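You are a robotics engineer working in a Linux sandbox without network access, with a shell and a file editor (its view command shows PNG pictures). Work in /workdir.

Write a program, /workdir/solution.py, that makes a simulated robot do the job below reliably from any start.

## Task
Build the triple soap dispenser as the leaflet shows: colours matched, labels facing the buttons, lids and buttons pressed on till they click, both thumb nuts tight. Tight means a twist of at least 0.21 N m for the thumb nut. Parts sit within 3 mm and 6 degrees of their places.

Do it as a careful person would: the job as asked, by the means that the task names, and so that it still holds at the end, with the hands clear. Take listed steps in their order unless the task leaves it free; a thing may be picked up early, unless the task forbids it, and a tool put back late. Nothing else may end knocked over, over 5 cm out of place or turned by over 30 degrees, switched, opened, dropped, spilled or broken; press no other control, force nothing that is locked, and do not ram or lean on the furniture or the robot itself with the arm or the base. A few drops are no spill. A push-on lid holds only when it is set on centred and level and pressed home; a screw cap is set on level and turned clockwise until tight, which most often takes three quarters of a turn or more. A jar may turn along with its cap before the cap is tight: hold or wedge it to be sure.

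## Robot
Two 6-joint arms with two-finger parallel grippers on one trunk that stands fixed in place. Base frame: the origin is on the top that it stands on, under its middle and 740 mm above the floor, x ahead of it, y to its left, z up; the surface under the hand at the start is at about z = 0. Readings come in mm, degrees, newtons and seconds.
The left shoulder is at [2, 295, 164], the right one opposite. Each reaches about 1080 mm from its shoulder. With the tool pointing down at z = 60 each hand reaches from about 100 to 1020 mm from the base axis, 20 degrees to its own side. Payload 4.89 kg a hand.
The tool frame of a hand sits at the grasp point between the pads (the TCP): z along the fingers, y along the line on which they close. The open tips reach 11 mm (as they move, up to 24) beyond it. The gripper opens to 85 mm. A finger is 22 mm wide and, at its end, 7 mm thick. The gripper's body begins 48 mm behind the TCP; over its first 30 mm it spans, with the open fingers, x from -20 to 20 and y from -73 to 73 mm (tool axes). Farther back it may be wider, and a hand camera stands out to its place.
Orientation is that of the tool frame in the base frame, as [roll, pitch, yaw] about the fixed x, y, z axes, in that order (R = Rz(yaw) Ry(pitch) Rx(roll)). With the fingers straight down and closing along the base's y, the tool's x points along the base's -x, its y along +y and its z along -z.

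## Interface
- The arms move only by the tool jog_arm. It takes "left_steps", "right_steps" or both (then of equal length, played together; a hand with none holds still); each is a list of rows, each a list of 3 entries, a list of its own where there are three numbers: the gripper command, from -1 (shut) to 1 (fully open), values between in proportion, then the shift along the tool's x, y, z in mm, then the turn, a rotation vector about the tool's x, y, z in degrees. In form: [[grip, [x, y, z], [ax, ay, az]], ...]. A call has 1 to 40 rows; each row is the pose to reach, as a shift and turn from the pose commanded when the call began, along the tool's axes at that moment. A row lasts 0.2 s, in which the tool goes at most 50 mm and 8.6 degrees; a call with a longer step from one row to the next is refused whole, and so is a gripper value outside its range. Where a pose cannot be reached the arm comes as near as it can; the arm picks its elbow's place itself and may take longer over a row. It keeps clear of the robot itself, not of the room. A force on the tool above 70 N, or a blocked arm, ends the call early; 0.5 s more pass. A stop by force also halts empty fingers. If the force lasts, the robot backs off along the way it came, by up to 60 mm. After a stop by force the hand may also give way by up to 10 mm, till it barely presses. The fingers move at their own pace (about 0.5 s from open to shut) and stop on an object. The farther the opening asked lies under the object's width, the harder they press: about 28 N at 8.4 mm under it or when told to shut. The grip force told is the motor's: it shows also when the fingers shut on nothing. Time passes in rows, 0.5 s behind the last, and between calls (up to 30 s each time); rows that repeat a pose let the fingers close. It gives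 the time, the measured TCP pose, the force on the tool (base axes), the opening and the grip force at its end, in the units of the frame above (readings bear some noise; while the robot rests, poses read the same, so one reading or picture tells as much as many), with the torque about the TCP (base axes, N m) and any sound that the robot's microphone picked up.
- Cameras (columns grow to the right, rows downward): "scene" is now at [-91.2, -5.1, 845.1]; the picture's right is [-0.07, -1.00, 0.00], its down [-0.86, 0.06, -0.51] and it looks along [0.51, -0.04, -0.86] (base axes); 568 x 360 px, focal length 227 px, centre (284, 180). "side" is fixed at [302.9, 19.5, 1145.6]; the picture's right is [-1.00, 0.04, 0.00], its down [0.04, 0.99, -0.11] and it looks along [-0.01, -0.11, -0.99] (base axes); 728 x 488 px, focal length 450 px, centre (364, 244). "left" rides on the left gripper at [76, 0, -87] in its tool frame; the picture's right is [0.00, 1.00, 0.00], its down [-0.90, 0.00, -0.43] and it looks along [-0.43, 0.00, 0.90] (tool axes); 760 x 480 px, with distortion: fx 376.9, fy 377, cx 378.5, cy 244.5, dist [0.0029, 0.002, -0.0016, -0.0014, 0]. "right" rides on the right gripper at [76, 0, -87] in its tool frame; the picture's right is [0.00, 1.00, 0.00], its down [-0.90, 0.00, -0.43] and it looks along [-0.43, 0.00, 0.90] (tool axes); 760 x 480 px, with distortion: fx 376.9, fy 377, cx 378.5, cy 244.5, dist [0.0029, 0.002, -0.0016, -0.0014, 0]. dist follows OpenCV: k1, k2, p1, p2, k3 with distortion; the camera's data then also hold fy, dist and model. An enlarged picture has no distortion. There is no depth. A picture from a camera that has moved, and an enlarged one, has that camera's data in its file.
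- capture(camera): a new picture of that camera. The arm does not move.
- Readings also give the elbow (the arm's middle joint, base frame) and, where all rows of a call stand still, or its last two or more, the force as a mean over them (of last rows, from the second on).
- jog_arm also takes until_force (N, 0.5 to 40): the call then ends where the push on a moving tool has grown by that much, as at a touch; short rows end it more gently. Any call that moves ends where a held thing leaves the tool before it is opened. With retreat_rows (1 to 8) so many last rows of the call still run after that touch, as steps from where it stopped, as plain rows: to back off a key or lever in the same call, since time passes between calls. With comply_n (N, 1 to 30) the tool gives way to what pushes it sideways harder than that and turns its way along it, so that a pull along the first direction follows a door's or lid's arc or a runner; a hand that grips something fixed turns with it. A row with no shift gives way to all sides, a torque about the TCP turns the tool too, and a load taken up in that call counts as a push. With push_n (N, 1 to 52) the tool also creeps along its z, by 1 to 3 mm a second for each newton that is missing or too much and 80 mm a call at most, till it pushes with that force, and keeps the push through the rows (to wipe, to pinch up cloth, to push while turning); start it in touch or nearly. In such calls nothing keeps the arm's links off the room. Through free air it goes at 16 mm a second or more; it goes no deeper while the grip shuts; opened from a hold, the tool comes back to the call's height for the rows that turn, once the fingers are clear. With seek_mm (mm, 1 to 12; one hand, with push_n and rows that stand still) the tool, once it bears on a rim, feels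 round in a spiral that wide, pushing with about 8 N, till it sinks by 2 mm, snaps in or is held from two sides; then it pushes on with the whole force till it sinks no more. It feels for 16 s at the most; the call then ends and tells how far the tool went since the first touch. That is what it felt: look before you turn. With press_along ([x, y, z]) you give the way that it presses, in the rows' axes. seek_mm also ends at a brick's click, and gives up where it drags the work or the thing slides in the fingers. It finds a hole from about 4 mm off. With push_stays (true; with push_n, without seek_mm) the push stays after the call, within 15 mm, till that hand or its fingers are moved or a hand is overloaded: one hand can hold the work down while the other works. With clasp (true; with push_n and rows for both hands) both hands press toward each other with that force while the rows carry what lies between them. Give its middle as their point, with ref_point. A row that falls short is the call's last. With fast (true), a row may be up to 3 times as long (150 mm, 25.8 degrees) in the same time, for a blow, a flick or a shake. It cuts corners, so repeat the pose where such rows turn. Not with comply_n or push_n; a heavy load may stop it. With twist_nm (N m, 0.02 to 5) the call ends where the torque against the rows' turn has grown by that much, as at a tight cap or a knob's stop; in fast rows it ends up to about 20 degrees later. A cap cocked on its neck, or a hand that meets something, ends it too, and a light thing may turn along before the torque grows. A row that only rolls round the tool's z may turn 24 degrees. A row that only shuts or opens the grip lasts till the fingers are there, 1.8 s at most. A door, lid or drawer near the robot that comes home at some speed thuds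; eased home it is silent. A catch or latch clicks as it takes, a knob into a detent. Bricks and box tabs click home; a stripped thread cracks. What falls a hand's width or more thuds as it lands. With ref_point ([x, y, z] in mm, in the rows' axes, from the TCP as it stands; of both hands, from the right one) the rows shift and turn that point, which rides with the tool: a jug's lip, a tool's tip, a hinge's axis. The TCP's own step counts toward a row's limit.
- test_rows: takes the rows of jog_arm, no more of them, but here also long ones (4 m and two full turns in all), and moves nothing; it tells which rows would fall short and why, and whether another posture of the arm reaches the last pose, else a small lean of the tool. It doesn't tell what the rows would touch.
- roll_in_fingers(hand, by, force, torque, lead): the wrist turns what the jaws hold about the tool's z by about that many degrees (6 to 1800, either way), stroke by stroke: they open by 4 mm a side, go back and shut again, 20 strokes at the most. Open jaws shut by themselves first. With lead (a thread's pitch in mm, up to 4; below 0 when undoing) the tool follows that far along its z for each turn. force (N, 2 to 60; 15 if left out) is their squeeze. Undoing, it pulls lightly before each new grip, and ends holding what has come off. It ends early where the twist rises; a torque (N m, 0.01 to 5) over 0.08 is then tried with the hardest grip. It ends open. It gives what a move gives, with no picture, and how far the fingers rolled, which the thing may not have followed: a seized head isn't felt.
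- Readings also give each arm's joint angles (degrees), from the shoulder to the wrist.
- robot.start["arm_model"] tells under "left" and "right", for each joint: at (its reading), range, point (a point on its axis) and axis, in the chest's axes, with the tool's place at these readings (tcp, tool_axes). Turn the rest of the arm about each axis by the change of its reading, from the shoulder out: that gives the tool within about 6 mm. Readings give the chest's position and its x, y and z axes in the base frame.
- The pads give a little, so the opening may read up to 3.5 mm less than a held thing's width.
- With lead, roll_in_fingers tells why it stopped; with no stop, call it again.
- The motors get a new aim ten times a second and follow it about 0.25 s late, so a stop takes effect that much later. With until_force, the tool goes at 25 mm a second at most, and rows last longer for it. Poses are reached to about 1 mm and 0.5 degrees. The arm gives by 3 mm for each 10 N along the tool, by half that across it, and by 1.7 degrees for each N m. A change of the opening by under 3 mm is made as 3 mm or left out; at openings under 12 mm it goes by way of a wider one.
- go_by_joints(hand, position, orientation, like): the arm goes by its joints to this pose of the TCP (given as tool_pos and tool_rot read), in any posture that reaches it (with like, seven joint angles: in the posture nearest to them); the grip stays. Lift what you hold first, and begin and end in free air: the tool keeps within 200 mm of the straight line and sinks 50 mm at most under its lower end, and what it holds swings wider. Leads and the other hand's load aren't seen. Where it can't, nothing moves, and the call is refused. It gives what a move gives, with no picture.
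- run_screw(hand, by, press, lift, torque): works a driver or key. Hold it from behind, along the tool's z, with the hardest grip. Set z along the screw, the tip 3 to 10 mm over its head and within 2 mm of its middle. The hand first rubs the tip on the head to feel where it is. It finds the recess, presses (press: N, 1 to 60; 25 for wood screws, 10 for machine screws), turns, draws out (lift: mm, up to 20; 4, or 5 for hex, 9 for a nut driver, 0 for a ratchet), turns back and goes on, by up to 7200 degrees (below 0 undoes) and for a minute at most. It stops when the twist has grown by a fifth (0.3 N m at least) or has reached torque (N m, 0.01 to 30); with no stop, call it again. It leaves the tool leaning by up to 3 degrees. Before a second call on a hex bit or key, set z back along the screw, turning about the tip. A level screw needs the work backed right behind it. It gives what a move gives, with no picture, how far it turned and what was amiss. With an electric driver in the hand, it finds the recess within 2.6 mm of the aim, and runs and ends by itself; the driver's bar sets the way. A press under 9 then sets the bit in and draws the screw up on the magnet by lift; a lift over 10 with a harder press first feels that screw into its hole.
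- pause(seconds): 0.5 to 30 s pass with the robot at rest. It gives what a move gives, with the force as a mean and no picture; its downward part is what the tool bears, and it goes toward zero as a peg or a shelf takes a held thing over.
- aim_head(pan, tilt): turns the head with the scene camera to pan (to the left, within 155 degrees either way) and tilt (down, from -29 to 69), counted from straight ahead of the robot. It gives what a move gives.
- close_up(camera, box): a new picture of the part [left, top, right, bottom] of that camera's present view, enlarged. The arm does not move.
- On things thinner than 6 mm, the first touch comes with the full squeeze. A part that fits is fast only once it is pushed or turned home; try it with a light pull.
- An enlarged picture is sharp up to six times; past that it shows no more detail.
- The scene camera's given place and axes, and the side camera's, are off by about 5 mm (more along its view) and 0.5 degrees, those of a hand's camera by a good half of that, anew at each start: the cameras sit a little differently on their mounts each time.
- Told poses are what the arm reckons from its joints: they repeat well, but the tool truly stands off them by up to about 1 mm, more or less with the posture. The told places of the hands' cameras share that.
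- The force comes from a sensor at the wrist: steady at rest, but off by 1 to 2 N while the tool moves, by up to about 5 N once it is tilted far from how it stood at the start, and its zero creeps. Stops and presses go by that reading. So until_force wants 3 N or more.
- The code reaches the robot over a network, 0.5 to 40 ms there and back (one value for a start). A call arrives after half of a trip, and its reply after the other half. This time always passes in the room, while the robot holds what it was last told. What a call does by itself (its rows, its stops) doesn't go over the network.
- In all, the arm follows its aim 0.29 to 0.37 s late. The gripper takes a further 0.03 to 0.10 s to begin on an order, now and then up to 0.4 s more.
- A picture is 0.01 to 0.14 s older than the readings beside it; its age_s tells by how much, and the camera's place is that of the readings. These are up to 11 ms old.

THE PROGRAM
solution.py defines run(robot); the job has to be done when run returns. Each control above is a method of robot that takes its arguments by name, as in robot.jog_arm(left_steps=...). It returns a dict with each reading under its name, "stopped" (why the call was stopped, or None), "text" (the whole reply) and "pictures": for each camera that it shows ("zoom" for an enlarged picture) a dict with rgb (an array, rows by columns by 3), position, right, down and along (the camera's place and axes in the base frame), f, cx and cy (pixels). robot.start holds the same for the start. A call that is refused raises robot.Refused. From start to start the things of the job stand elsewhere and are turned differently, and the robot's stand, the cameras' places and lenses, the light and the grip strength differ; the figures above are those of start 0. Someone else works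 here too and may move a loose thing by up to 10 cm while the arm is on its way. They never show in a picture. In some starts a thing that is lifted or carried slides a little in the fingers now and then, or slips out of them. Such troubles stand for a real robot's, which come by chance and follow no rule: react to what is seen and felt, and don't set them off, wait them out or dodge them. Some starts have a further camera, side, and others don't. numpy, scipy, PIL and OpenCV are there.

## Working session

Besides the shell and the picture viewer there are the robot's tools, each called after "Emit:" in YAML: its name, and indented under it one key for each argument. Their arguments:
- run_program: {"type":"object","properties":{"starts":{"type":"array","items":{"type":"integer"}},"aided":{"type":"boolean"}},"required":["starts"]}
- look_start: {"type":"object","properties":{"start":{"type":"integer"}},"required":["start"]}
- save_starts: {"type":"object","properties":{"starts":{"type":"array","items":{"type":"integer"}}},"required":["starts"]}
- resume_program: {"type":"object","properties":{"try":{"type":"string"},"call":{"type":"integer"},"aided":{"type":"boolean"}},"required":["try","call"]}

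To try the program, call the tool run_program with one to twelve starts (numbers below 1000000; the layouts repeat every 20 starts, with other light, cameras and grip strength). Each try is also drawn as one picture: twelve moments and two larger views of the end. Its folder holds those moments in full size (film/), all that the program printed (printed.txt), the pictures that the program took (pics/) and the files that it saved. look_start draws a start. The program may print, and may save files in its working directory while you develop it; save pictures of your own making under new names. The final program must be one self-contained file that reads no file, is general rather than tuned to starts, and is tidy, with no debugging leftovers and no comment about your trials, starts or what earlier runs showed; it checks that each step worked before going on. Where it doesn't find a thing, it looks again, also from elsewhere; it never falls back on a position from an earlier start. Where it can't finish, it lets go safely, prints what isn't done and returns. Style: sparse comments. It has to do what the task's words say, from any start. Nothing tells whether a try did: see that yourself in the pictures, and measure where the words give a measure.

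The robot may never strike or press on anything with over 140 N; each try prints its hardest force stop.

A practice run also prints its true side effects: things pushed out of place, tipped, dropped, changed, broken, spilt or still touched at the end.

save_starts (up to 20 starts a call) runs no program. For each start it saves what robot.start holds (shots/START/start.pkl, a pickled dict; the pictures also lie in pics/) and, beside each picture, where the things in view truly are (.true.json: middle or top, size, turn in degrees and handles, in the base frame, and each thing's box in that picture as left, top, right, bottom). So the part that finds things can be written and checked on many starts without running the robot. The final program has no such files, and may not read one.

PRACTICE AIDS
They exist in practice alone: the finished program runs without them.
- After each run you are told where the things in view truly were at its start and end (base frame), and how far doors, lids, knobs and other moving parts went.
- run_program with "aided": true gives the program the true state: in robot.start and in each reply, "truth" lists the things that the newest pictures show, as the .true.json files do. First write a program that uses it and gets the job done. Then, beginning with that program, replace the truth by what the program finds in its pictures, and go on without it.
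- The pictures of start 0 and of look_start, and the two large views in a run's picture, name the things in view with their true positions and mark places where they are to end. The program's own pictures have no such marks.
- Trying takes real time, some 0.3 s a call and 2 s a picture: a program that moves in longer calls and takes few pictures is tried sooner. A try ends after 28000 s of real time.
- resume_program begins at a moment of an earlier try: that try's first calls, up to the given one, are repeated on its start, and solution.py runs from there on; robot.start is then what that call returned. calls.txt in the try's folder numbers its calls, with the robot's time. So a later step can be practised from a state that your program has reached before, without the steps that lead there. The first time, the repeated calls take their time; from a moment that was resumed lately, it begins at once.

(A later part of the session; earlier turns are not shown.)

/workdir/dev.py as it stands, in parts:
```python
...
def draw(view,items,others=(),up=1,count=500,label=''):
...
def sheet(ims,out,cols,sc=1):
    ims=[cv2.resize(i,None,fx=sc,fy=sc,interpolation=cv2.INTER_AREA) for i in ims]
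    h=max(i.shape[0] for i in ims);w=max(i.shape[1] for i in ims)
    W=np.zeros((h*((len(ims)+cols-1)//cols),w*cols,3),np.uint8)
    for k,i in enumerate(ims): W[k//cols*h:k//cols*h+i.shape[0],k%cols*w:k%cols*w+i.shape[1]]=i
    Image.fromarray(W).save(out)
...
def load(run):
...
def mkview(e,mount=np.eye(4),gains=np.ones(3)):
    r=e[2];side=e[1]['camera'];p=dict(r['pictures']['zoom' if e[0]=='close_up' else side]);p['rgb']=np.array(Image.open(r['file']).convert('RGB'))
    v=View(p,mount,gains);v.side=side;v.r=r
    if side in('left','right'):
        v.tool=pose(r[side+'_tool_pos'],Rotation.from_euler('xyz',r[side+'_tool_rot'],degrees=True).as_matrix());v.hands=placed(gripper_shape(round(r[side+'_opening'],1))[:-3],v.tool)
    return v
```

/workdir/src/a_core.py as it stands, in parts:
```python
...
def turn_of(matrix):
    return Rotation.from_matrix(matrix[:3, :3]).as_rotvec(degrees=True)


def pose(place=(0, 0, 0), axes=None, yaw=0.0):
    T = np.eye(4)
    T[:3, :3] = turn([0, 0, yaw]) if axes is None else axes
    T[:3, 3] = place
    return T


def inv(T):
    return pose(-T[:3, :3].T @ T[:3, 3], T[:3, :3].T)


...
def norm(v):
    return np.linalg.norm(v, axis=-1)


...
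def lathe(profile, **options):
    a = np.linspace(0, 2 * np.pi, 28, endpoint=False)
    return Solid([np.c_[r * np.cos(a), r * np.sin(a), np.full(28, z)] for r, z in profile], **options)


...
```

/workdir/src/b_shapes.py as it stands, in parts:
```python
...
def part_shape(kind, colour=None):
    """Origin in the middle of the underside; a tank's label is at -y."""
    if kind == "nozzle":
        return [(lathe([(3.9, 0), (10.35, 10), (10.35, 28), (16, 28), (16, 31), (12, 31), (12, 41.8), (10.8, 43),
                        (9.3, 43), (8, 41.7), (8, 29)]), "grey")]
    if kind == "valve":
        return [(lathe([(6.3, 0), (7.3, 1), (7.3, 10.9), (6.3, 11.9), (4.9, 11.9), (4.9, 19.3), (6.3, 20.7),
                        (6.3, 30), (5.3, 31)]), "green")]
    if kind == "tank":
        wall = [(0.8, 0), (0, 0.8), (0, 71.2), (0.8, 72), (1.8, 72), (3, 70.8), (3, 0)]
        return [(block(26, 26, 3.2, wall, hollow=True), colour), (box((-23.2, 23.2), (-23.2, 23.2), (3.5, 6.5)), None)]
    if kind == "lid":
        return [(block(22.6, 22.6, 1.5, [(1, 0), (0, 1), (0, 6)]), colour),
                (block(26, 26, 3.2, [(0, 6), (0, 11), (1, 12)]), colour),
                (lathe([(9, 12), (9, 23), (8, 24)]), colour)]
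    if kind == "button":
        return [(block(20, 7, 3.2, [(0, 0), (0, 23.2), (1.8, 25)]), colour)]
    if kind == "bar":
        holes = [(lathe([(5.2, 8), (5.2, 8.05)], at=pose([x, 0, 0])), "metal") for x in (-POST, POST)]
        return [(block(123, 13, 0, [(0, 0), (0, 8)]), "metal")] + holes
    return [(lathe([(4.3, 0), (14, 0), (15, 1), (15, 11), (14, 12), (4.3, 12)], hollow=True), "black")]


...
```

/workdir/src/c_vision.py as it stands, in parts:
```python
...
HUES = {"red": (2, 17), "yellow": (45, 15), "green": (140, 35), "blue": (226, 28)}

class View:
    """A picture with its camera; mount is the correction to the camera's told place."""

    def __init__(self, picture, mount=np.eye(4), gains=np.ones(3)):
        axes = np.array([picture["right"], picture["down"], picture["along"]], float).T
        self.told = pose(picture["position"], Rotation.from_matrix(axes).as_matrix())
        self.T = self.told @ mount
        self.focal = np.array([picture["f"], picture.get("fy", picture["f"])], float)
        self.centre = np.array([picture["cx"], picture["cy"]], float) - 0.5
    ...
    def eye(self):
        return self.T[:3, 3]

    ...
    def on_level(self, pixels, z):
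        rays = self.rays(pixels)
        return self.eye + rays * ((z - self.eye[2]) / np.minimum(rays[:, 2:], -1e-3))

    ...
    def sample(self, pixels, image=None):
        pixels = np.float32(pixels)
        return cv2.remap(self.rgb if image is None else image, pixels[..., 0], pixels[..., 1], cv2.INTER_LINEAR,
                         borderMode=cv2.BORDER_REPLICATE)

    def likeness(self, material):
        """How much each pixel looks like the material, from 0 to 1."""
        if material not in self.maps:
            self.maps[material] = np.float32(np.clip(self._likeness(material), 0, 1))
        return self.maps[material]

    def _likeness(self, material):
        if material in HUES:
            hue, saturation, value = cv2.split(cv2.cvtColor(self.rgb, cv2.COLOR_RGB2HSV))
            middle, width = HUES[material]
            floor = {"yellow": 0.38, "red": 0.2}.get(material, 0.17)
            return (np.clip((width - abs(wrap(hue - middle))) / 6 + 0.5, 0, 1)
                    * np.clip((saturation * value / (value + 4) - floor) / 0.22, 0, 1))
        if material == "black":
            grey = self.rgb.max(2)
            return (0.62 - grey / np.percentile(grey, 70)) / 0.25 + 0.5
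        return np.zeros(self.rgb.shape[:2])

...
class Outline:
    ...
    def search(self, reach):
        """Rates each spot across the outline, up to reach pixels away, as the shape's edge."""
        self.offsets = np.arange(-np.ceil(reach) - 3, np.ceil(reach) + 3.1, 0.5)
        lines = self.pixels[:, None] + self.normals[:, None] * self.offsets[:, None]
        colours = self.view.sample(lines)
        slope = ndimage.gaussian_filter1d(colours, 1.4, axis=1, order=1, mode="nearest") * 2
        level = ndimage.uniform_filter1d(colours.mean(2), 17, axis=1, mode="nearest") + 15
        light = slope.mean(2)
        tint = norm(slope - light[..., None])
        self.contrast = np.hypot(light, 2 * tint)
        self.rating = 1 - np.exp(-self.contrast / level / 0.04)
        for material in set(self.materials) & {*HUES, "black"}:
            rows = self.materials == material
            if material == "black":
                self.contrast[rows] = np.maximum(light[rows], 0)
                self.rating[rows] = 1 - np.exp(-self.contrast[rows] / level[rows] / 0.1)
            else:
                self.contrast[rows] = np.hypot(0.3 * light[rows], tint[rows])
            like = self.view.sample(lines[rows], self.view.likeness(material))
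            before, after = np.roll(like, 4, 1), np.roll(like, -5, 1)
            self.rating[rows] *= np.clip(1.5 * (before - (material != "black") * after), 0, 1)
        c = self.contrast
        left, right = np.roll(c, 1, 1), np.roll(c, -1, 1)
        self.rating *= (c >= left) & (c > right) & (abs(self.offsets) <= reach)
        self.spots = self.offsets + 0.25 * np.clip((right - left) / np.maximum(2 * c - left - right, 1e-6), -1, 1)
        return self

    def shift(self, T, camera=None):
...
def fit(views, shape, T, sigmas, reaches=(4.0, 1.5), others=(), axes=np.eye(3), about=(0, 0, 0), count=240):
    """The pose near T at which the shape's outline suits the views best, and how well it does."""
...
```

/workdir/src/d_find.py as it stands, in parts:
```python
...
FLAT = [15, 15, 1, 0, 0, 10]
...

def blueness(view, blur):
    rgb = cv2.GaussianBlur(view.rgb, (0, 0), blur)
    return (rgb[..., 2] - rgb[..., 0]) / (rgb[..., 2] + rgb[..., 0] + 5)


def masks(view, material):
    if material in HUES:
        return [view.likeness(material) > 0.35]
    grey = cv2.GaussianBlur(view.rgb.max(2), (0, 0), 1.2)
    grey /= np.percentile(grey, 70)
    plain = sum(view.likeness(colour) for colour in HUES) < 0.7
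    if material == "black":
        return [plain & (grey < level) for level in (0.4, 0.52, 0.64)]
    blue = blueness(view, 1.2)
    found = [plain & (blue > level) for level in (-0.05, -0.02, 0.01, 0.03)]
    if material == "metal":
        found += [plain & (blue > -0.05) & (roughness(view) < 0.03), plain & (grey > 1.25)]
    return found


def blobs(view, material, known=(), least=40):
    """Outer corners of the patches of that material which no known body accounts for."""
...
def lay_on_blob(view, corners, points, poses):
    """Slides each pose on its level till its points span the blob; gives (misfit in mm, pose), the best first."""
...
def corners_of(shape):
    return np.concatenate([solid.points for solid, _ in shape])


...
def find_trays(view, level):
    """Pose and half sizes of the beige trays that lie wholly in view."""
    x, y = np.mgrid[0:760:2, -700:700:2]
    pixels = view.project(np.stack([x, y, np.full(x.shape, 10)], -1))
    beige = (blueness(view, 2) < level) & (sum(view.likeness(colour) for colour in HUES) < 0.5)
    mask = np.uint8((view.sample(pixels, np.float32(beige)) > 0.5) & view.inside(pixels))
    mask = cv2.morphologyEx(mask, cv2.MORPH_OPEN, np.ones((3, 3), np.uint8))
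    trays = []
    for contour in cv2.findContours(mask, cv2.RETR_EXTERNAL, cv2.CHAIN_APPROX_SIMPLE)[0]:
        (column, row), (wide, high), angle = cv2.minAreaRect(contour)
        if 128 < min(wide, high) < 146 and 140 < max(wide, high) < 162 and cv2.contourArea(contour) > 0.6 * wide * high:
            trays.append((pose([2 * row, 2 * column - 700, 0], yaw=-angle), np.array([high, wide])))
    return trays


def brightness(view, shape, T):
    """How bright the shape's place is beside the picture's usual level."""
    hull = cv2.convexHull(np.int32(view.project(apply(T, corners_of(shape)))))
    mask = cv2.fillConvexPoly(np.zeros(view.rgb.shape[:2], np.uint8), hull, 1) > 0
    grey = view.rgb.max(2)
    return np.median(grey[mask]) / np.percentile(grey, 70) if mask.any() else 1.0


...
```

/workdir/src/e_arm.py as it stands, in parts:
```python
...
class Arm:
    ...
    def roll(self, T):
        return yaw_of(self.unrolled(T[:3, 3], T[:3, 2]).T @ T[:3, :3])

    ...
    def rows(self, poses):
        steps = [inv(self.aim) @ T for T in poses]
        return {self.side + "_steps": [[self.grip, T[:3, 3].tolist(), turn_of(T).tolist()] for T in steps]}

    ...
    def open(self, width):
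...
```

```bash
cd /workdir && python3 - <<'E'
exec(open('dev.py').read())
L=pickle.load(open('runs/010_start53/log.pkl','rb'))
C=[e for e in L if e[2] is not None]
def tool(r,s): return pose(r[s+'_tool_pos'],Rotation.from_euler('xyz',r[s+'_tool_rot'],degrees=True).as_matrix())
last=C[0][2];n=0
for i,e in enumerate(C):
    if e[0]=='jog_arm':
        s='left' if 'left_steps' in e[1] else 'right';rows=e[1][s+'_steps']
        A=tool(last,s);B=tool(e[2],s)
        if len(rows)==1 and 0.01<norm(np.array(rows[0][1])[:2]) and norm(np.array(rows[0][2]))>0.01 and i<330:
            print(i,'cmd',A[:3,:3]@rows[0][1],A[:3,:3]@rows[0][2],'got',(B-A)[:3,3],turn_of(B@inv(A)),'dq',np.array(e[2][s+'_joint angles'])-last[s+'_joint angles'])
    if 'left_tool_pos' in e[2]: last=e[2]
E
```

```text
19 cmd [-0.06 -0.46 -2.14] [ 0.06 -0.31  0.16] got [ 0.  -0.8 -2.4] [ 0.08 -0.53  0.5 ] dq [ 0.   0.1  0.   0.6  1.1 -0.2  0.5]
20 cmd [-0.06  0.34  0.26] [-0.01  0.22 -0.34] got [ 0.   0.9 -0.1] [-0.  -0.  -0.5] dq [-0.2  0.   0.   0.   0.   0.  -0.7]
21 cmd [-0.06 -0.56  0.36] [-0.01  0.22  0.16] got [ 0.1 -0.8  0.9] [-0.08  0.53 -0.  ] dq [ 0.3  0.2  0.  -0.4 -0.7  0.2  0.3]
22 cmd [-0.16  0.24 -0.54] [ 0.06 -0.31  0.16] got [ 0.  -0.4 -0.8] [ 0.08 -0.53  0.5 ] dq [-0.1 -0.2  0.   0.4  0.7 -0.2  0.4]
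35 cmd [ 0.06  0.02 -3.94] [-0.09  0.12  0.06] got [ 0.1  0.4 -3.8] [-0.1   0.44  0.1 ] dq [-0.2  0.4  0.   0.1  0.2 -0.4 -0.2]
36 cmd [-0.04 -0.38 -0.14] [ 0.01 -0.31 -0.03] got [-0.2  0.  -0.1] [ 0.1  -0.44 -0.1 ] dq [ 0.2 -0.1  0.   0.2  0.5  0.4  0.2]
37 cmd [ 0.16 -0.38 -0.04] [-0.09  0.12  0.06] got [ 0.1 -1.2  0. ] [0. 0. 0.] dq [ 0.1  0.2  0.  -0.2 -0.1  0.   0.1]
38 cmd [ 0.06  0.82 -0.04] [-0.09  0.12  0.06] got [ 0.1  1.2 -0.1] [-0.61  0.45  0.1 ] dq [-0.4 -0.3  0.   0.4  0.2 -0.7 -0.5]
52 cmd [-0.47 -0.12 -2.48] [ 0.19 -0.05 -0.2 ] got [-1.3 -0.2 -3.3] [-0.   0.  -0.5] dq [ 0.1  0.3  0.   0.5  0.7  0.  -0.4]
53 cmd [0.83 0.08 0.82] [ 0.19 -0.05  0.3 ] got [1.  0.1 0.9] [ 0.43 -0.33  0.3 ] dq [ 0.3  0.   0.  -0.1  0.2  0.5  0.6]
54 cmd [-0.17 -0.02 -0.08] [-0.24  0.27 -0.  ] got [ 0.1 -0.1  0. ] [-0.06  0.54  0.  ] dq [-0.2  0.2  0.  -0.3 -0.6 -0.2 -0.2]
55 cmd [-0.27  0.08 -0.08] [-0.18 -0.26 -0.  ] got [-0.1  0.1  0. ] [-0.48 -0.59 -0.  ] dq [-0.2 -0.4  0.   0.5  0.7 -0.3 -0.2]
68 cmd [-0.4  -0.17 -3.43] [0.02 0.08 0.21] got [-1.   0.2 -3.1] [ 0.1  -0.02  0.  ] dq [0.1 0.2 0.  0.3 0.5 0.  0.1]
69 cmd [ 0.6  -0.37 -0.33] [-0.08  0.11  0.21] got [ 1.2 -1.2 -0.1] [-0.08  0.53  0.5 ] dq [-0.2  0.3  0.  -0.4 -0.5 -0.3  0.4]
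70 cmd [-0.6   0.83 -0.23] [ 0.   -0.43 -0.29] got [-0.2  1.1  0.1] [ 0.08 -0.53 -0.5 ] dq [ 0.1 -0.2  0.   0.4  0.5  0.3 -0.5]
71 cmd [-0.4  -0.27 -0.33] [-0.08  0.11  0.21] got [-0.7 -0.1 -1. ] [-0.51  0.02  0.49] dq [-0.1 -0.2  0.   0.4  0.6 -0.3  0.4]
85 cmd [ 0.1  -0.25 -1.73] [ 0.1   0.2  -0.25] got [ 0.1  0.3 -1.1] [ 0.5   0.09 -0.5 ] dq [0.4 0.3 0.  0.  0.3 0.5 0. ]
86 cmd [ 0.   -0.55 -0.63] [-0.4   0.11  0.25] got [ 0.1 -1.1 -1.1] [-0.5  -0.09 -0.1 ] dq [-0.2  0.   0.   0.2  0.2 -0.5 -0.3]
87 cmd [-0.1   0.55  0.47] [0.1  0.2  0.35] got [ 0.   0.  -0.1] [0.01 0.5  0.6 ] dq [ 0.   0.3  0.  -0.3 -0.5  0.   0.6]
88 cmd [-0.1   0.55  0.57] [ 0.1  -0.3  -0.25] got [-0.3  0.9  1.2] [-0.01 -0.5  -0.1 ] dq [-0.2 -0.5  0.   0.2  0.2  0.  -0.3]
101 cmd [ 0.19  0.15 -4.33] [-0.01 -0.03 -0.08] got [ 0.2  0.1 -4.3] [0. 0. 0.] dq [0.  0.3 0.  0.4 0.7 0.  0. ]
115 cmd [-1.08 -0.67 -2.33] [-0.22 -0.04  0.32] got [-1.   0.  -1.9] [-0.03 -0.1   0.5 ] dq [0.1 0.1 0.  0.3 0.5 0.  0.6]
116 cmd [-0.08 -0.67 -0.43] [-0.19  0.05 -0.18] got [ 0.1 -1.  -0.9] [-0.41  0.01 -0.4 ] dq [-0.2  0.1  0.   0.2  0.3 -0.4 -0.6]
117 cmd [-0.18  0.33  0.47] [0.22 0.04 0.22] got [-0.1  0.3  0.9] [ 0.1  -0.03  0.1 ] dq [ 0.  -0.2  0.  -0.1 -0.2  0.1  0.1]
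130 cmd [-0.05 -0.57 -3.33] [-0.06  0.26  0.09] got [ 0.4 -1.2 -3. ] [0. 0. 0.] dq [0.1 0.4 0.  0.2 0.5 0.  0.1]
131 cmd [-0.45  0.63 -0.33] [-0.06  0.26  0.09] got [-0.3  0.9 -0.1] [-0.07  0.49  0.  ] dq [-0.3 -0.1  0.  -0.1 -0.4 -0.4 -0.3]
132 cmd [-0.15 -0.27 -0.23] [ 0.01 -0.24  0.09] got [ 0.  -0.2 -0.1] [0.05 0.09 0.  ] dq [0.  0.1 0.  0.  0.  0.1 0.1]
133 cmd [-0.15 -0.07 -0.13] [-0.03 -0.32  0.09] got [-0.1  0.   0. ] [ 0.03 -0.58 -0.  ] dq [ 0.2 -0.1  0.   0.2  0.5  0.4  0.2]
157 cmd [ 0.24 -0.61 -0.23] [ 0.22 -0.04  0.14] got [ 0.8 -0.6 -0.3] [0.51 0.05 0.4 ] dq [ 0.2  0.3  0.  -0.5 -0.5  0.3  0.5]
158 cmd [-0.56 -0.01  0.07] [-0.29 -0.09 -0.26] got [-0.6 -0.3  0.2] [-0.51 -0.05 -0.5 ] dq [-0.1 -0.2  0.   0.4  0.6 -0.3 -0.5]
159 cmd [ 0.04  0.29 -0.13] [ 0.22 -0.04  0.24] got [0. 1. 0.] [-0.  -0.   0.1] dq [-0.1 -0.1  0.   0.1  0.   0.   0. ]
178 cmd [-0.66 -0.34 -1.94] [0.03 0.13 0.23] got [-1.1 -0.4 -2. ] [-0.03 -0.13  0.53] dq [-0.2 -0.1  0.   0.4  0.3 -0.1  0.3]
179 cmd [0.44 0.06 0.06] [ 0.07  0.27 -0.3 ] got [ 1.2  0.2 -0.3] [ 0.    0.58 -0.48] dq [ 0.5  0.8  0.  -0.5  0.   0.3  0. ]
180 cmd [-0.76 -0.14  0.36] [ 0.06 -0.31  0.18] got [-1.1 -0.1  0.1] [ 0.08 -0.53 -0.05] dq [-0.4 -0.7  0.   0.4  0.1 -0.2 -0.4]
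181 cmd [ 0.34 -0.04  0.26] [-0.01  0.22  0.23] got [ 0.1 -0.1  0.8] [-0.08  0.53  0.55] dq [ 0.1  0.3  0.  -0.3 -0.5  0.1  0.7]
194 cmd [ 0.78 -0.07 -3.4 ] [ 0.02 -0.14 -0.15] got [ 1.1  0.1 -3.1] [0. 0. 0.] dq [-0.1  0.3  0.   0.2  0.4  0.  -0.1]
195 cmd [-0.32 -0.17 -0.3 ] [ 0.02 -0.14 -0.15] got [ 0.4  0.  -0.9] [ 0.07 -0.49  0.02] dq [ 0.2 -0.1  0.   0.3  0.6  0.3  0.2]
196 cmd [-0.72 -0.17  0.6 ] [-0.05  0.35 -0.18] got [-1.2  0.   0.2] [-0.06  0.49 -0.52] dq [-0.1  0.1  0.  -0.2 -0.5 -0.2 -0.5]
197 cmd [ 0.48 -0.17  0.4 ] [ 0.02 -0.14  0.35] got [ 0.1 -0.9  0.9] [0.  0.  0.5] dq [ 0.1  0.1  0.  -0.2 -0.1 -0.1  0.5]
220 cmd [-0.14  0.59  0.9 ] [ 0.07 -0.07  0.16] got [-0.1  0.3  1.1] [-0.   0.   0.5] dq [ 0.  -0.1  0.  -0.1 -0.1  0.   0.5]
221 cmd [-0.04  0.29 -0.2 ] [ 0.07 -0.07 -0.34] got [0.2 0.9 0.1] [ 0.  -0.  -0.5] dq [-0.1 -0.1  0.   0.1  0.   0.  -0.6]
222 cmd [-0.24 -0.61 -0.3 ] [ 0.07 -0.07  0.16] got [-0.3 -1.  -0.1] [0.07 0.07 0.  ] dq [ 0.1  0.1  0.  -0.1  0.   0.   0.1]
239 cmd [ 0.02  0.4  -0.96] [ 0.27 -0.07  0.21] got [ 0.3  0.2 -1.1] [0.45 0.03 0.5 ] dq [0.6 0.5 0.  0.  0.6 0.5 1.1]
240 cmd [-0.28  0.2   0.14] [-0.17 -0.1  -0.29] got [-0.2  0.9  0. ] [-0.   0.  -0.5] dq [-0.3 -0.1  0.   0.1 -0.1  0.  -0.8]
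241 cmd [-0.08 -0.7   0.14] [-0.17 -0.1   0.21] got [ 0.2 -0.9  0.9] [-0.33 -0.43  0.4 ] dq [-0.2 -0.7  0.   0.1 -0.1 -0.4  0.2]
242 cmd [-0.28  0.2  -0.76] [ 0.16  0.32 -0.19] got [ 0.1  0.3 -1.3] [-0.03  0.45 -0.1 ] dq [ 0.1  0.7  0.  -0.2  0.   0.1  0. ]
255 cmd [ 0.04 -0.32 -3.73] [ 0.11 -0.34 -0.01] got [-0.1  0.5 -3.7] [ 0.01 -0.5  -0.  ] dq [0.2 0.2 0.  0.7 1.1 0.3 0.2]
256 cmd [ 0.14 -0.82 -0.03] [ 0.1   0.16 -0.  ] got [ 0.  -1.4 -0.3] [0. 0. 0.] dq [ 0.1  0.1  0.  -0.2  0.   0.   0.1]
257 cmd [0.14 0.58 0.27] [ 0.1   0.16 -0.  ] got [0.  0.9 0.1] [0.5  0.01 0.01] dq [ 0.1  0.1  0.  -0.2 -0.4  0.4  0.1]
258 cmd [ 0.14 -0.32  0.17] [-0.4   0.14 -0.01] got [ 0.2 -0.8  0.9] [-0.61  0.48 -0.  ] dq [-0.3 -0.1  0.  -0.1 -0.3 -0.8 -0.3]
282 cmd [-0.46  0.16 -0.39] [-0.07 -0.12 -0.25] got [-0.1  0.2 -0.5] [ 0.  -0.  -0.5] dq [ 0.   0.   0.   0.1  0.1  0.  -0.6]
283 cmd [-0.36 -0.04  0.11] [-0.07 -0.12  0.25] got [-1.3 -0.6  0.3] [-0.46 -0.56  0.4 ] dq [ 0.  -0.4  0.   0.6  0.9 -0.1  0.5]
284 cmd [ 0.94  0.56 -0.19] [ 0.39  0.43 -0.15] got [ 1.2  1.3 -0.3] [ 0.52  0.68 -0.1 ] dq [-0.1  0.4  0.  -0.7 -1.1  0.1 -0.2]
304 cmd [-0.27 -0.35 -2.31] [-0.2  -0.09  0.4 ] got [-0.1 -1.  -2.7] [-0.52 -0.59  0.5 ] dq [-0.2  0.   0.   0.7  1.2 -0.5  0.3]
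305 cmd [-0.17  0.65  0.39] [ 0.31  0.49 -0.1 ] got [0.3 1.1 0.8] [ 0.51  0.49 -0.  ] dq [ 0.2  0.2  0.  -0.5 -0.9  0.5  0.1]
306 cmd [-0.47 -0.45 -0.41] [-0.2   0.01 -0.1 ] got [-0.9 -0.8 -0.7] [0.  0.1 0. ] dq [0.1 0.  0.  0.1 0.2 0.  0.2]
307 cmd [0.43 0.35 0.29] [-0.2  -0.09 -0.1 ] got [0.  0.1 0. ] [-0.5  -0.09  0.  ] dq [-0.3 -0.1  0.   0.1  0.  -0.5 -0.4]
321 cmd [-0.04 -0.37 -3.82] [ 0.26 -0.23  0.07] got [ 0.  -0.1 -2.8] [ 0.04 -0.45  0.  ] dq [0.2 0.1 0.  0.4 0.9 0.4 0.1]
322 cmd [-0.04 -0.27 -1.02] [0.22 0.22 0.07] got [-0.3 -1.1 -1.4] [ 0.53  0.09 -0.01] dq [ 0.2  0.4  0.  -0.3 -0.4  0.3  0.3]
323 cmd [0.26 0.83 0.38] [-0.31  0.13  0.08] got [0.2 1.2 0.5] [-0.54  0.49  0.  ] dq [-0.5 -0.2  0.   0.2  0.  -0.8 -0.5]
324 cmd [ 0.06 -0.37 -0.12] [ 0.22 -0.37  0.08] got [-0.1 -0.1 -0.4] [ 0.54 -0.49 -0.  ] dq [ 0.4  0.1  0.  -0.1  0.   0.7  0.4]
```

```bash
cd /workdir && cat > solution.py <<'E'
import numpy as np
from scipy.spatial.transform import Rotation
def run(robot):
    np.set_printoptions(precision=2, suppress=True)
    def T(r):
        M = np.eye(4); M[:3, 3] = r["left_tool_pos"]; M[:3, :3] = Rotation.from_euler("xyz", r["left_tool_rot"], degrees=True).as_matrix(); return M
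    A = [T(robot.start)]
    def mv(d, a=(0, 0, 0), n=1, say=True):
        R = A[0][:3, :3]
        r = robot.jog_arm(left_steps=[[1, (R.T @ d * (i + 1) / n).tolist(), (R.T @ a * (i + 1) / n).tolist()] for i in range(n)])
        A[0] = A[0].copy(); A[0][:3, 3] += d; A[0][:3, :3] = Rotation.from_rotvec(np.array(a, float), degrees=True).as_matrix() @ R
        M = T(r)
        if say: print(np.array(d), np.array(a), "err", (M - A[0])[:3, 3], Rotation.from_matrix(M[:3, :3] @ A[0][:3, :3].T).as_rotvec(degrees=True))
    mv([-100.3, 100.4, 20.4], [0, 0, 33.3], 8)
    for i in range(7): mv([0.2, 0, 0])
    for i in range(7): mv([-0.2, 0, 0])
    for i in range(5): mv([0, 0, 0], [0, 0.1, 0])
    for i in range(5): mv([3.3, 3.2, 3.4])
    for i in range(5): mv([3.3, -3.2, 3.4], [1.3 * (-1) ** i + 0.1, 1.4 * (-1) ** i + 0.1, 1.2])
    for i in range(4): mv([1.3, -1.2, 1.4])
    for i in range(4): mv([0.3, -0.2, -4.4])
E
```

```text
(no output)
```

Emit:
run_program:
  starts: [13]
  aided: true

```text
start 13: the program ran to its end; ended at 32 s after 38 calls; force stops 0; side effects: none; picture: runs/011_start13/film.png
truly, at the start (base frame, mm): dispenser frame middle [381.0, 19.0, 97.0], turned 32.0 degrees; dispenser nozzle middle [369.0, 405.0, 26.0], turned -92.0 degrees; rubber valve middle [284.0, 407.0, 20.0], turned -92.0 degrees; soap tank middle [466.0, 316.0, 40.0], turned -92.0 degrees; dispenser nozzle middle [366.0, 319.0, 26.0], turned -92.0 degrees; rubber valve middle [281.0, 321.0, 20.0], turned -92.0 degrees; soap tank middle [464.0, 230.0, 40.0], turned -92.0 degrees; dispenser nozzle middle [364.0, 233.0, 26.0], turned -92.0 degrees; rubber valve middle [279.0, 235.0, 20.0], turned -92.0 degrees; soap tank middle [469.0, 402.0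, 40.0], turned -92.0 degrees; lock bar middle [489.0, -256.0, 17.0], turned -86.0 degrees; tank lid middle [421.0, -347.0, 16.0], turned -86.0 degrees; push button middle [344.0, -353.0, 17.0], turned -86.0 degrees; tank lid middle [407.0, -176.0, 16.0], turned -86.0 degrees; push button middle [337.0, -268.0, 17.0], turned -86.0 degrees; tank lid middle [414.0, -262.0, 16.0], turned -86.0 degrees
truly, at the end (base frame, mm): dispenser frame middle [381.0, 19.0, 97.0], turned 32.0 degrees; dispenser nozzle middle [369.0, 405.0, 26.0], turned -92.0 degrees; rubber valve middle [284.0, 407.0, 20.0], turned -92.0 degrees; soap tank middle [466.0, 316.0, 40.0], turned -92.0 degrees; dispenser nozzle middle [366.0, 319.0, 26.0], turned -92.0 degrees; rubber valve middle [281.0, 321.0, 20.0], turned -92.0 degrees; soap tank middle [464.0, 230.0, 40.0], turned -92.0 degrees; dispenser nozzle middle [364.0, 233.0, 26.0], turned -92.0 degrees; rubber valve middle [279.0, 235.0, 20.0], turned -92.0 degrees; soap tank middle [469.0, 402.0, 40.0], turned -92.0 degrees; lock bar middle [489.0, -256.0, 17.0], turned -86.0 degrees; tank lid middle [421.0, -347.0, 16.0], turned -86.0 degrees; push button middle [344.0, -353.0, 17.0], turned -86.0 degrees; tank lid middle [407.0, -176.0, 16.0], turned -86.0 degrees; push button middle [337.0, -268.0, 17.0], turned -86.0 degrees; tank lid middle [414.0, -262.0, 16.0], turned -86.0 degrees
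[-100.3  100.4   20.4] [ 0.   0.  33.3] err [-0.3 -0.2  0.2] [ 0.11 -0.17 -0.1 ]
[0.2 0.  0. ] [0 0 0] err [-0.2 -0.3  0. ] [ 0.19 -0.11 -0.1 ]
[0.2 0.  0. ] [0 0 0] err [-0.3 -0.3  0.1] [ 0.19 -0.11 -0.1 ]
[0.2 0.  0. ] [0 0 0] err [ 0.5 -0.1  0.2] [ 0.19 -0.11 -0.1 ]
[0.2 0.  0. ] [0 0 0] err [ 0.2 -0.2  0.2] [ 0.19 -0.11 -0.1 ]
[0.2 0.  0. ] [0 0 0] err [ 0.  -0.1  0.2] [ 0.19 -0.11 -0.1 ]
[0.2 0.  0. ] [0 0 0] err [-0.2 -0.2  0.2] [ 0.19 -0.11 -0.1 ]
[0.2 0.  0. ] [0 0 0] err [0.5 0.7 0.1] [ 0.19 -0.11 -0.1 ]
[-0.2  0.   0. ] [0 0 0] err [0.6 0.6 0.1] [ 0.19 -0.11 -0.1 ]
[-0.2  0.   0. ] [0 0 0] err [-0.1  0.7  0.3] [ 0.19 -0.11 -0.1 ]
[-0.2  0.   0. ] [0 0 0] err [0.1 0.7 0.3] [ 0.19 -0.11 -0.1 ]
[-0.2  0.   0. ] [0 0 0] err [0.3 0.7 0.3] [ 0.19 -0.11 -0.1 ]
[-0.2  0.   0. ] [0 0 0] err [0.5 0.7 0.3] [ 0.19 -0.11 -0.1 ]
[-0.2  0.   0. ] [0 0 0] err [-0.3  0.6 -0.1] [ 0.19 -0.11 -0.1 ]
[-0.2  0.   0. ] [0 0 0] err [-0.1  0.6 -0.2] [ 0.19 -0.11 -0.1 ]
[0 0 0] [0.  0.1 0. ] err [-0.1  0.6 -0.2] [ 0.19 -0.21 -0.1 ]
[0 0 0] [0.  0.1 0. ] err [ 0.1  0.7 -0.3] [ 0.22  0.19 -0.1 ]
[0 0 0] [0.  0.1 0. ] err [ 0.   0.6 -0.2] [ 0.22  0.09 -0.1 ]
[0 0 0] [0.  0.1 0. ] err [ 0.   0.6 -0.2] [ 0.22 -0.01 -0.1 ]
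[0 0 0] [0.  0.1 0. ] err [ 0.   0.6 -0.2] [ 0.22 -0.11 -0.1 ]
[3.3 3.2 3.4] [0 0 0] err [-0.1 -0.1  0. ] [ 0.22 -0.11 -0.1 ]
[3.3 3.2 3.4] [0 0 0] err [0.3 0.6 0.2] [ 0.22 -0.11 -0.1 ]
[3.3 3.2 3.4] [0 0 0] err [-0.1 -0.4 -0.3] [ 0.22 -0.11 -0.1 ]
[3.3 3.2 3.4] [0 0 0] err [-0.4  0.1 -0.2] [ 0.22 -0.11 -0.1 ]
[3.3 3.2 3.4] [0 0 0] err [ 0.6  0.6 -0.5] [ 0.22 -0.11 -0.1 ]
[ 3.3 -3.2  3.4] [1.4 1.5 1.2] err [-0.1  0.5 -0.2] [ 0.31  0.12 -0.23]
[ 3.3 -3.2  3.4] [-1.2 -1.3  1.2] err [0.3 0.1 0.2] [0.13 0.08 0.09]
[ 3.3 -3.2  3.4] [1.4 1.5 1.2] err [0.2 0.2 0.3] [ 0.32  0.14 -0.04]
[ 3.3 -3.2  3.4] [-1.2 -1.3  1.2] err [ 0.5  0.4 -0.1] [ 0.09  0.34 -0.21]
[ 3.3 -3.2  3.4] [1.4 1.5 1.2] err [-0.  -0.2 -0.3] [ 0.15 -0.1  -0.24]
[ 1.3 -1.2  1.4] [0 0 0] err [-0.3  0.2  0.1] [ 0.09 -0.03  0.26]
[ 1.3 -1.2  1.4] [0 0 0] err [-0.4  0.4  0. ] [ 0.09 -0.03  0.26]
[ 1.3 -1.2  1.4] [0 0 0] err [-0.2  0.5  0. ] [ 0.09 -0.03  0.26]
[ 1.3 -1.2  1.4] [0 0 0] err [-0.2 -0.3 -0.2] [ 0.09 -0.03  0.26]
[ 0.3 -0.2 -4.4] [0 0 0] err [ 0.4 -0.2 -0.1] [ 0.09 -0.03  0.26]
[ 0.3 -0.2 -4.4] [0 0 0] err [ 0.3 -0.   0.2] [ 0.09 -0.03  0.16]
[ 0.3 -0.2 -4.4] [0 0 0] err [0.1 0.4 0.2] [ 0.09 -0.03  0.16]
[ 0.3 -0.2 -4.4] [0 0 0] err [0.7 0.5 0.5] [ 0.09 -0.03  0.16]
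```

```bash
cd /workdir && python3 - <<'E'
exec(open('dev.py').read())
ims=[]
for run,k in (('008_start16',0),('008_start19',2),('008_start16',2),('007_start3',2)):
    L,P=load(run);cal={e[1][0]:e[1][1:] for e in L if e[0]=='cal'}
    s=P[k][1]['camera'];v=mkview(P[k],*cal[s][:2])
    ims.append(np.uint8(np.clip(v.rgb,0,255))[::-1,::-1][110:400,200:580])
sheet(ims,'/tmp/a.png',2,1.7)
E
```

```text
(no output)
```

View /tmp/a.png

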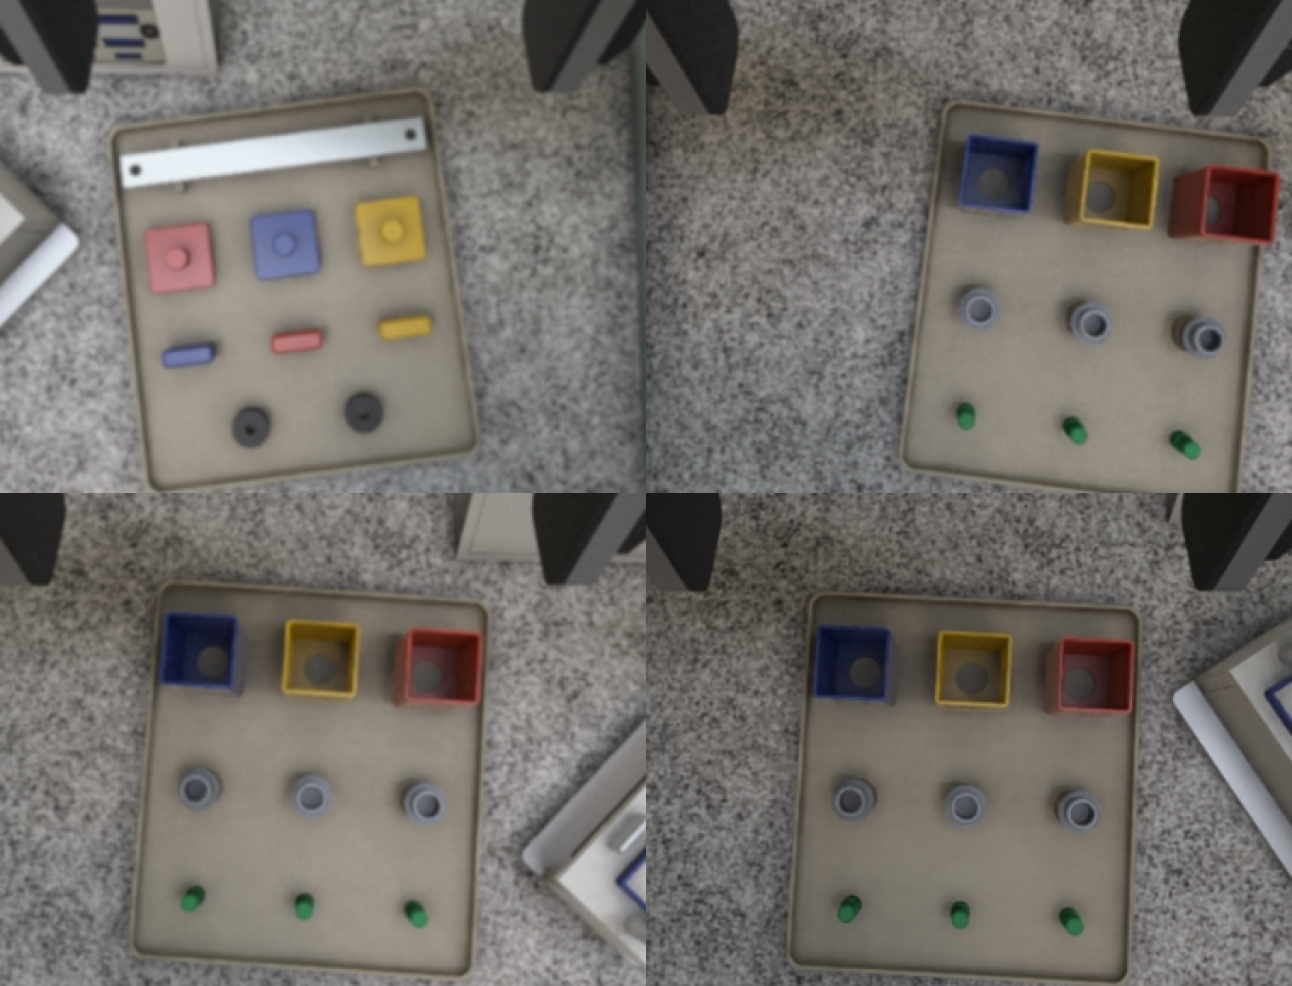

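```bash
cd /workdir && python3 - <<'E'
exec(open('dev.py').read())
for run,k,kind,pts in (('008_start19',2,'nozzle',[(349,206)]),('008_start16',0,'nut',[(266,-265),(277,-355)])):
    L,P=load(run);cal={e[1][0]:e[1][1:] for e in L if e[0]=='cal'}
    s=P[k][1]['camera'];v=mkview(P[k],*cal[s][:2]);shape=part_shape(kind)
    for c in blobs(v,shape[0][1]):
        p=v.on_level([c.mean(0)],20)[0]
        if min(norm(p[:2]-q) for q in pts)<25:
            m,g=lay_on_blob(v,c,corners_of(shape),[pose([0,0,4])])[0]
            T,r=fit([v],shape,g,FLAT,(3+m,2));print(run,round(m,1),g[:3,3],T[:3,3],round(r,2),round(brightness(v,shape,T),2), [ (fit([v],shape,g,FLAT,R)[0][:2,3],round(fit([v],shape,g,FLAT,R)[1],2)) for R in ((2,),(3,2,1))])
E
```

```text
008_start19 3.4 [351.29 205.74   4.  ] [350.26 205.92   4.08] 0.74 0.97 [(array([350.26, 205.91]), 0.75), (array([350.25, 205.93]), 0.74)]
008_start19 0.9 [350.68 206.01   4.  ] [350.24 205.93   4.06] 0.74 0.97 [(array([350.25, 205.94]), 0.74), (array([350.25, 205.93]), 0.74)]
008_start19 0.8 [350.88 206.12   4.  ] [350.26 205.93   4.08] 0.74 0.97 [(array([350.27, 205.93]), 0.74), (array([350.25, 205.93]), 0.74)]
008_start19 2.2 [351.23 206.26   4.  ] [350.26 205.92   4.08] 0.74 0.97 [(array([350.26, 205.93]), 0.75), (array([350.25, 205.93]), 0.74)]
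008_start16 1.5 [ 272.34 -353.21    4.  ] [ 271.63 -352.89    4.14] 0.62 0.48 [(array([ 271.63, -352.9 ]), 0.62), (array([ 271.62, -352.89]), 0.62)]
008_start16 9.9 [ 257.79 -262.46    4.  ] [ 260.36 -262.85    4.15] 0.61 0.55 [(array([ 260.37, -262.9 ]), 0.6), (array([ 260.36, -262.84]), 0.61)]
008_start16 0.5 [ 272.29 -353.22    4.  ] [ 271.63 -352.89    4.14] 0.62 0.48 [(array([ 271.63, -352.9 ]), 0.62), (array([ 271.62, -352.88]), 0.62)]
008_start16 0.7 [ 261.62 -263.56    4.  ] [ 260.36 -262.84    4.15] 0.6 0.55 [(array([ 260.38, -262.84]), 0.6), (array([ 260.36, -262.84]), 0.61)]
```

```bash
cd /workdir && python3 - <<'E'
s=open('src/c_vision.py').read()
old=s[s.index('        for material in set(self.materials) & {*HUES, "black"}:'):s.index('        c = self.contrast\n')]
new='''        for material in set(self.materials) & {*HUES, "black"}:
            rows = self.materials == material
            like = self.view.sample(lines[rows], self.view.likeness(material))
            if material == "black":
                self.contrast[rows] = np.maximum(light[rows], 0)
                self.rating[rows] = 1 - np.exp(-self.contrast[rows] / level[rows] / 0.1)
                fall = np.roll(like, 4, 1)
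            else:
                self.contrast[rows] = np.hypot(0.3 * light[rows], tint[rows])
                fall = np.roll(like, 4, 1) - np.roll(like, -5, 1)
            if material == "blue":  # its sides mirror the tray and turn nearly grey
                blue = blueness(colours[rows])
                inner, outer = np.roll(blue, 4, 1), np.roll(blue, -5, 1)
                fall = np.maximum(fall * (outer < 0.08), np.minimum((inner - outer - 0.04) / 0.15, (inner + 0.06) / 0.1) * (outer < 0.03))
            self.rating[rows] *= np.clip(1.5 * fall, 0, 1)
'''
s=s.replace(old,new)
s=s.replace('''class View:''','''def blueness(rgb):
    return (rgb[..., 2] - rgb[..., 0]) / (rgb[..., 2] + rgb[..., 0] + 5)


class View:''')
s=s.replace('return (0.62 - grey / np.percentile(grey, 70)) / 0.25 + 0.5','return (0.7 - grey / np.percentile(grey, 70)) / 0.25 + 0.5')
open('src/c_vision.py','w').write(s)
s=open('src/d_find.py').read()
a=s.index('def blueness');b=s.index('def masks')
s=s[:a]+s[b:]
s=s.replace('blueness(view, 1.2)','blueness(cv2.GaussianBlur(view.rgb, (0, 0), 1.2))').replace('blueness(view, 2)','blueness(cv2.GaussianBlur(view.rgb, (0, 0), 2))')
open('src/d_find.py','w').write(s)
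s=open('src/b_shapes.py').read()
s=s.replace('''    return [(lathe([(4.3, 0), (14, 0), (15, 1), (15, 11), (14, 12), (4.3, 12)], hollow=True), "black")]''','''    return [(lathe([(14, 0), (15, 1), (15, 11), (14, 12)]), "black"), (lathe([(4.3, 12), (4.3, 12.05)]), "metal")]''')
open('src/b_shapes.py','w').write(s)
E
cat > t3.py <<'E'
exec(open('dev.py').read())
import re
ims=[]
for run in ('010_start13','010_start33','010_start53'):
    L,P=load(run);cal={e[1][0]:e[1][1:] for e in L if e[0]=='cal'};p=-1
    for e in L:
        p+=e[0] in('capture','close_up')
        if e[0]=='note' and e[1].startswith('====='): kind,colour=e[1].split()[1:3]
        if e[0]=='note' and e[1].startswith('seen') and colour=='blue':
            n=[float(x) for x in re.findall(r'-?\d+\.\d*',e[1])];s=P[p][1]['camera'];v=mkview(P[p],*cal[s][:2]);shape=part_shape(kind,colour)
            T,r=fit([v],shape,pose(n[1:4],yaw=n[4]),[4,4,.2,0,0,4],(4,2,.8),count=500)
            w=mkview(P[0 if s=='right' else 2],*cal[s][:2]);T2,r2=fit([w],shape,T,FLAT,(4,2))
            print(run,kind,n[0],round(r,2),T[:3,3]-n[1:4],'survey',round(r2,2),T2[:3,3]-T[:3,3])
            if run=='010_start33': ims.append(draw(v,[(shape,T)]))
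sheet(ims,'/tmp/a.png',3,0.6)
E
python3 t3.py
```

```text
010_start13 tank 0.64 0.76 [-0.02 -0.02 -0.05] survey 0.46 [-0.8   1.96 -0.11]
010_start13 lid 0.89 0.92 [-0.05 -0.01  0.12] survey 0.96 [-1.05  0.73 -0.36]
010_start13 button 0.29 0.77 [ 0.83  0.07 -0.04] survey 0.84 [-1.7   0.53 -0.16]
010_start33 tank 0.61 0.71 [-0.01 -0.03 -0.  ] survey 0.46 [ 2.43 -0.53 -0.36]
010_start33 lid 0.9 0.93 [-0.    0.    0.04] survey 0.98 [-0.4   0.32 -0.04]
010_start33 button 0.29 0.76 [ 1.    0.08 -0.19] survey 0.86 [-1.32  0.1  -0.27]
010_start53 tank 0.61 0.67 [-0.01 -0.01  0.02] survey 0.45 [-0.32  1.69 -0.08]
010_start53 lid 0.9 0.92 [-0.02 -0.    0.05] survey 0.97 [ 0.17  1.78 -0.29]
010_start53 button 0.28 0.74 [ 1.01  0.08 -0.21] survey 0.8 [-0.41  1.68 -0.24]
```

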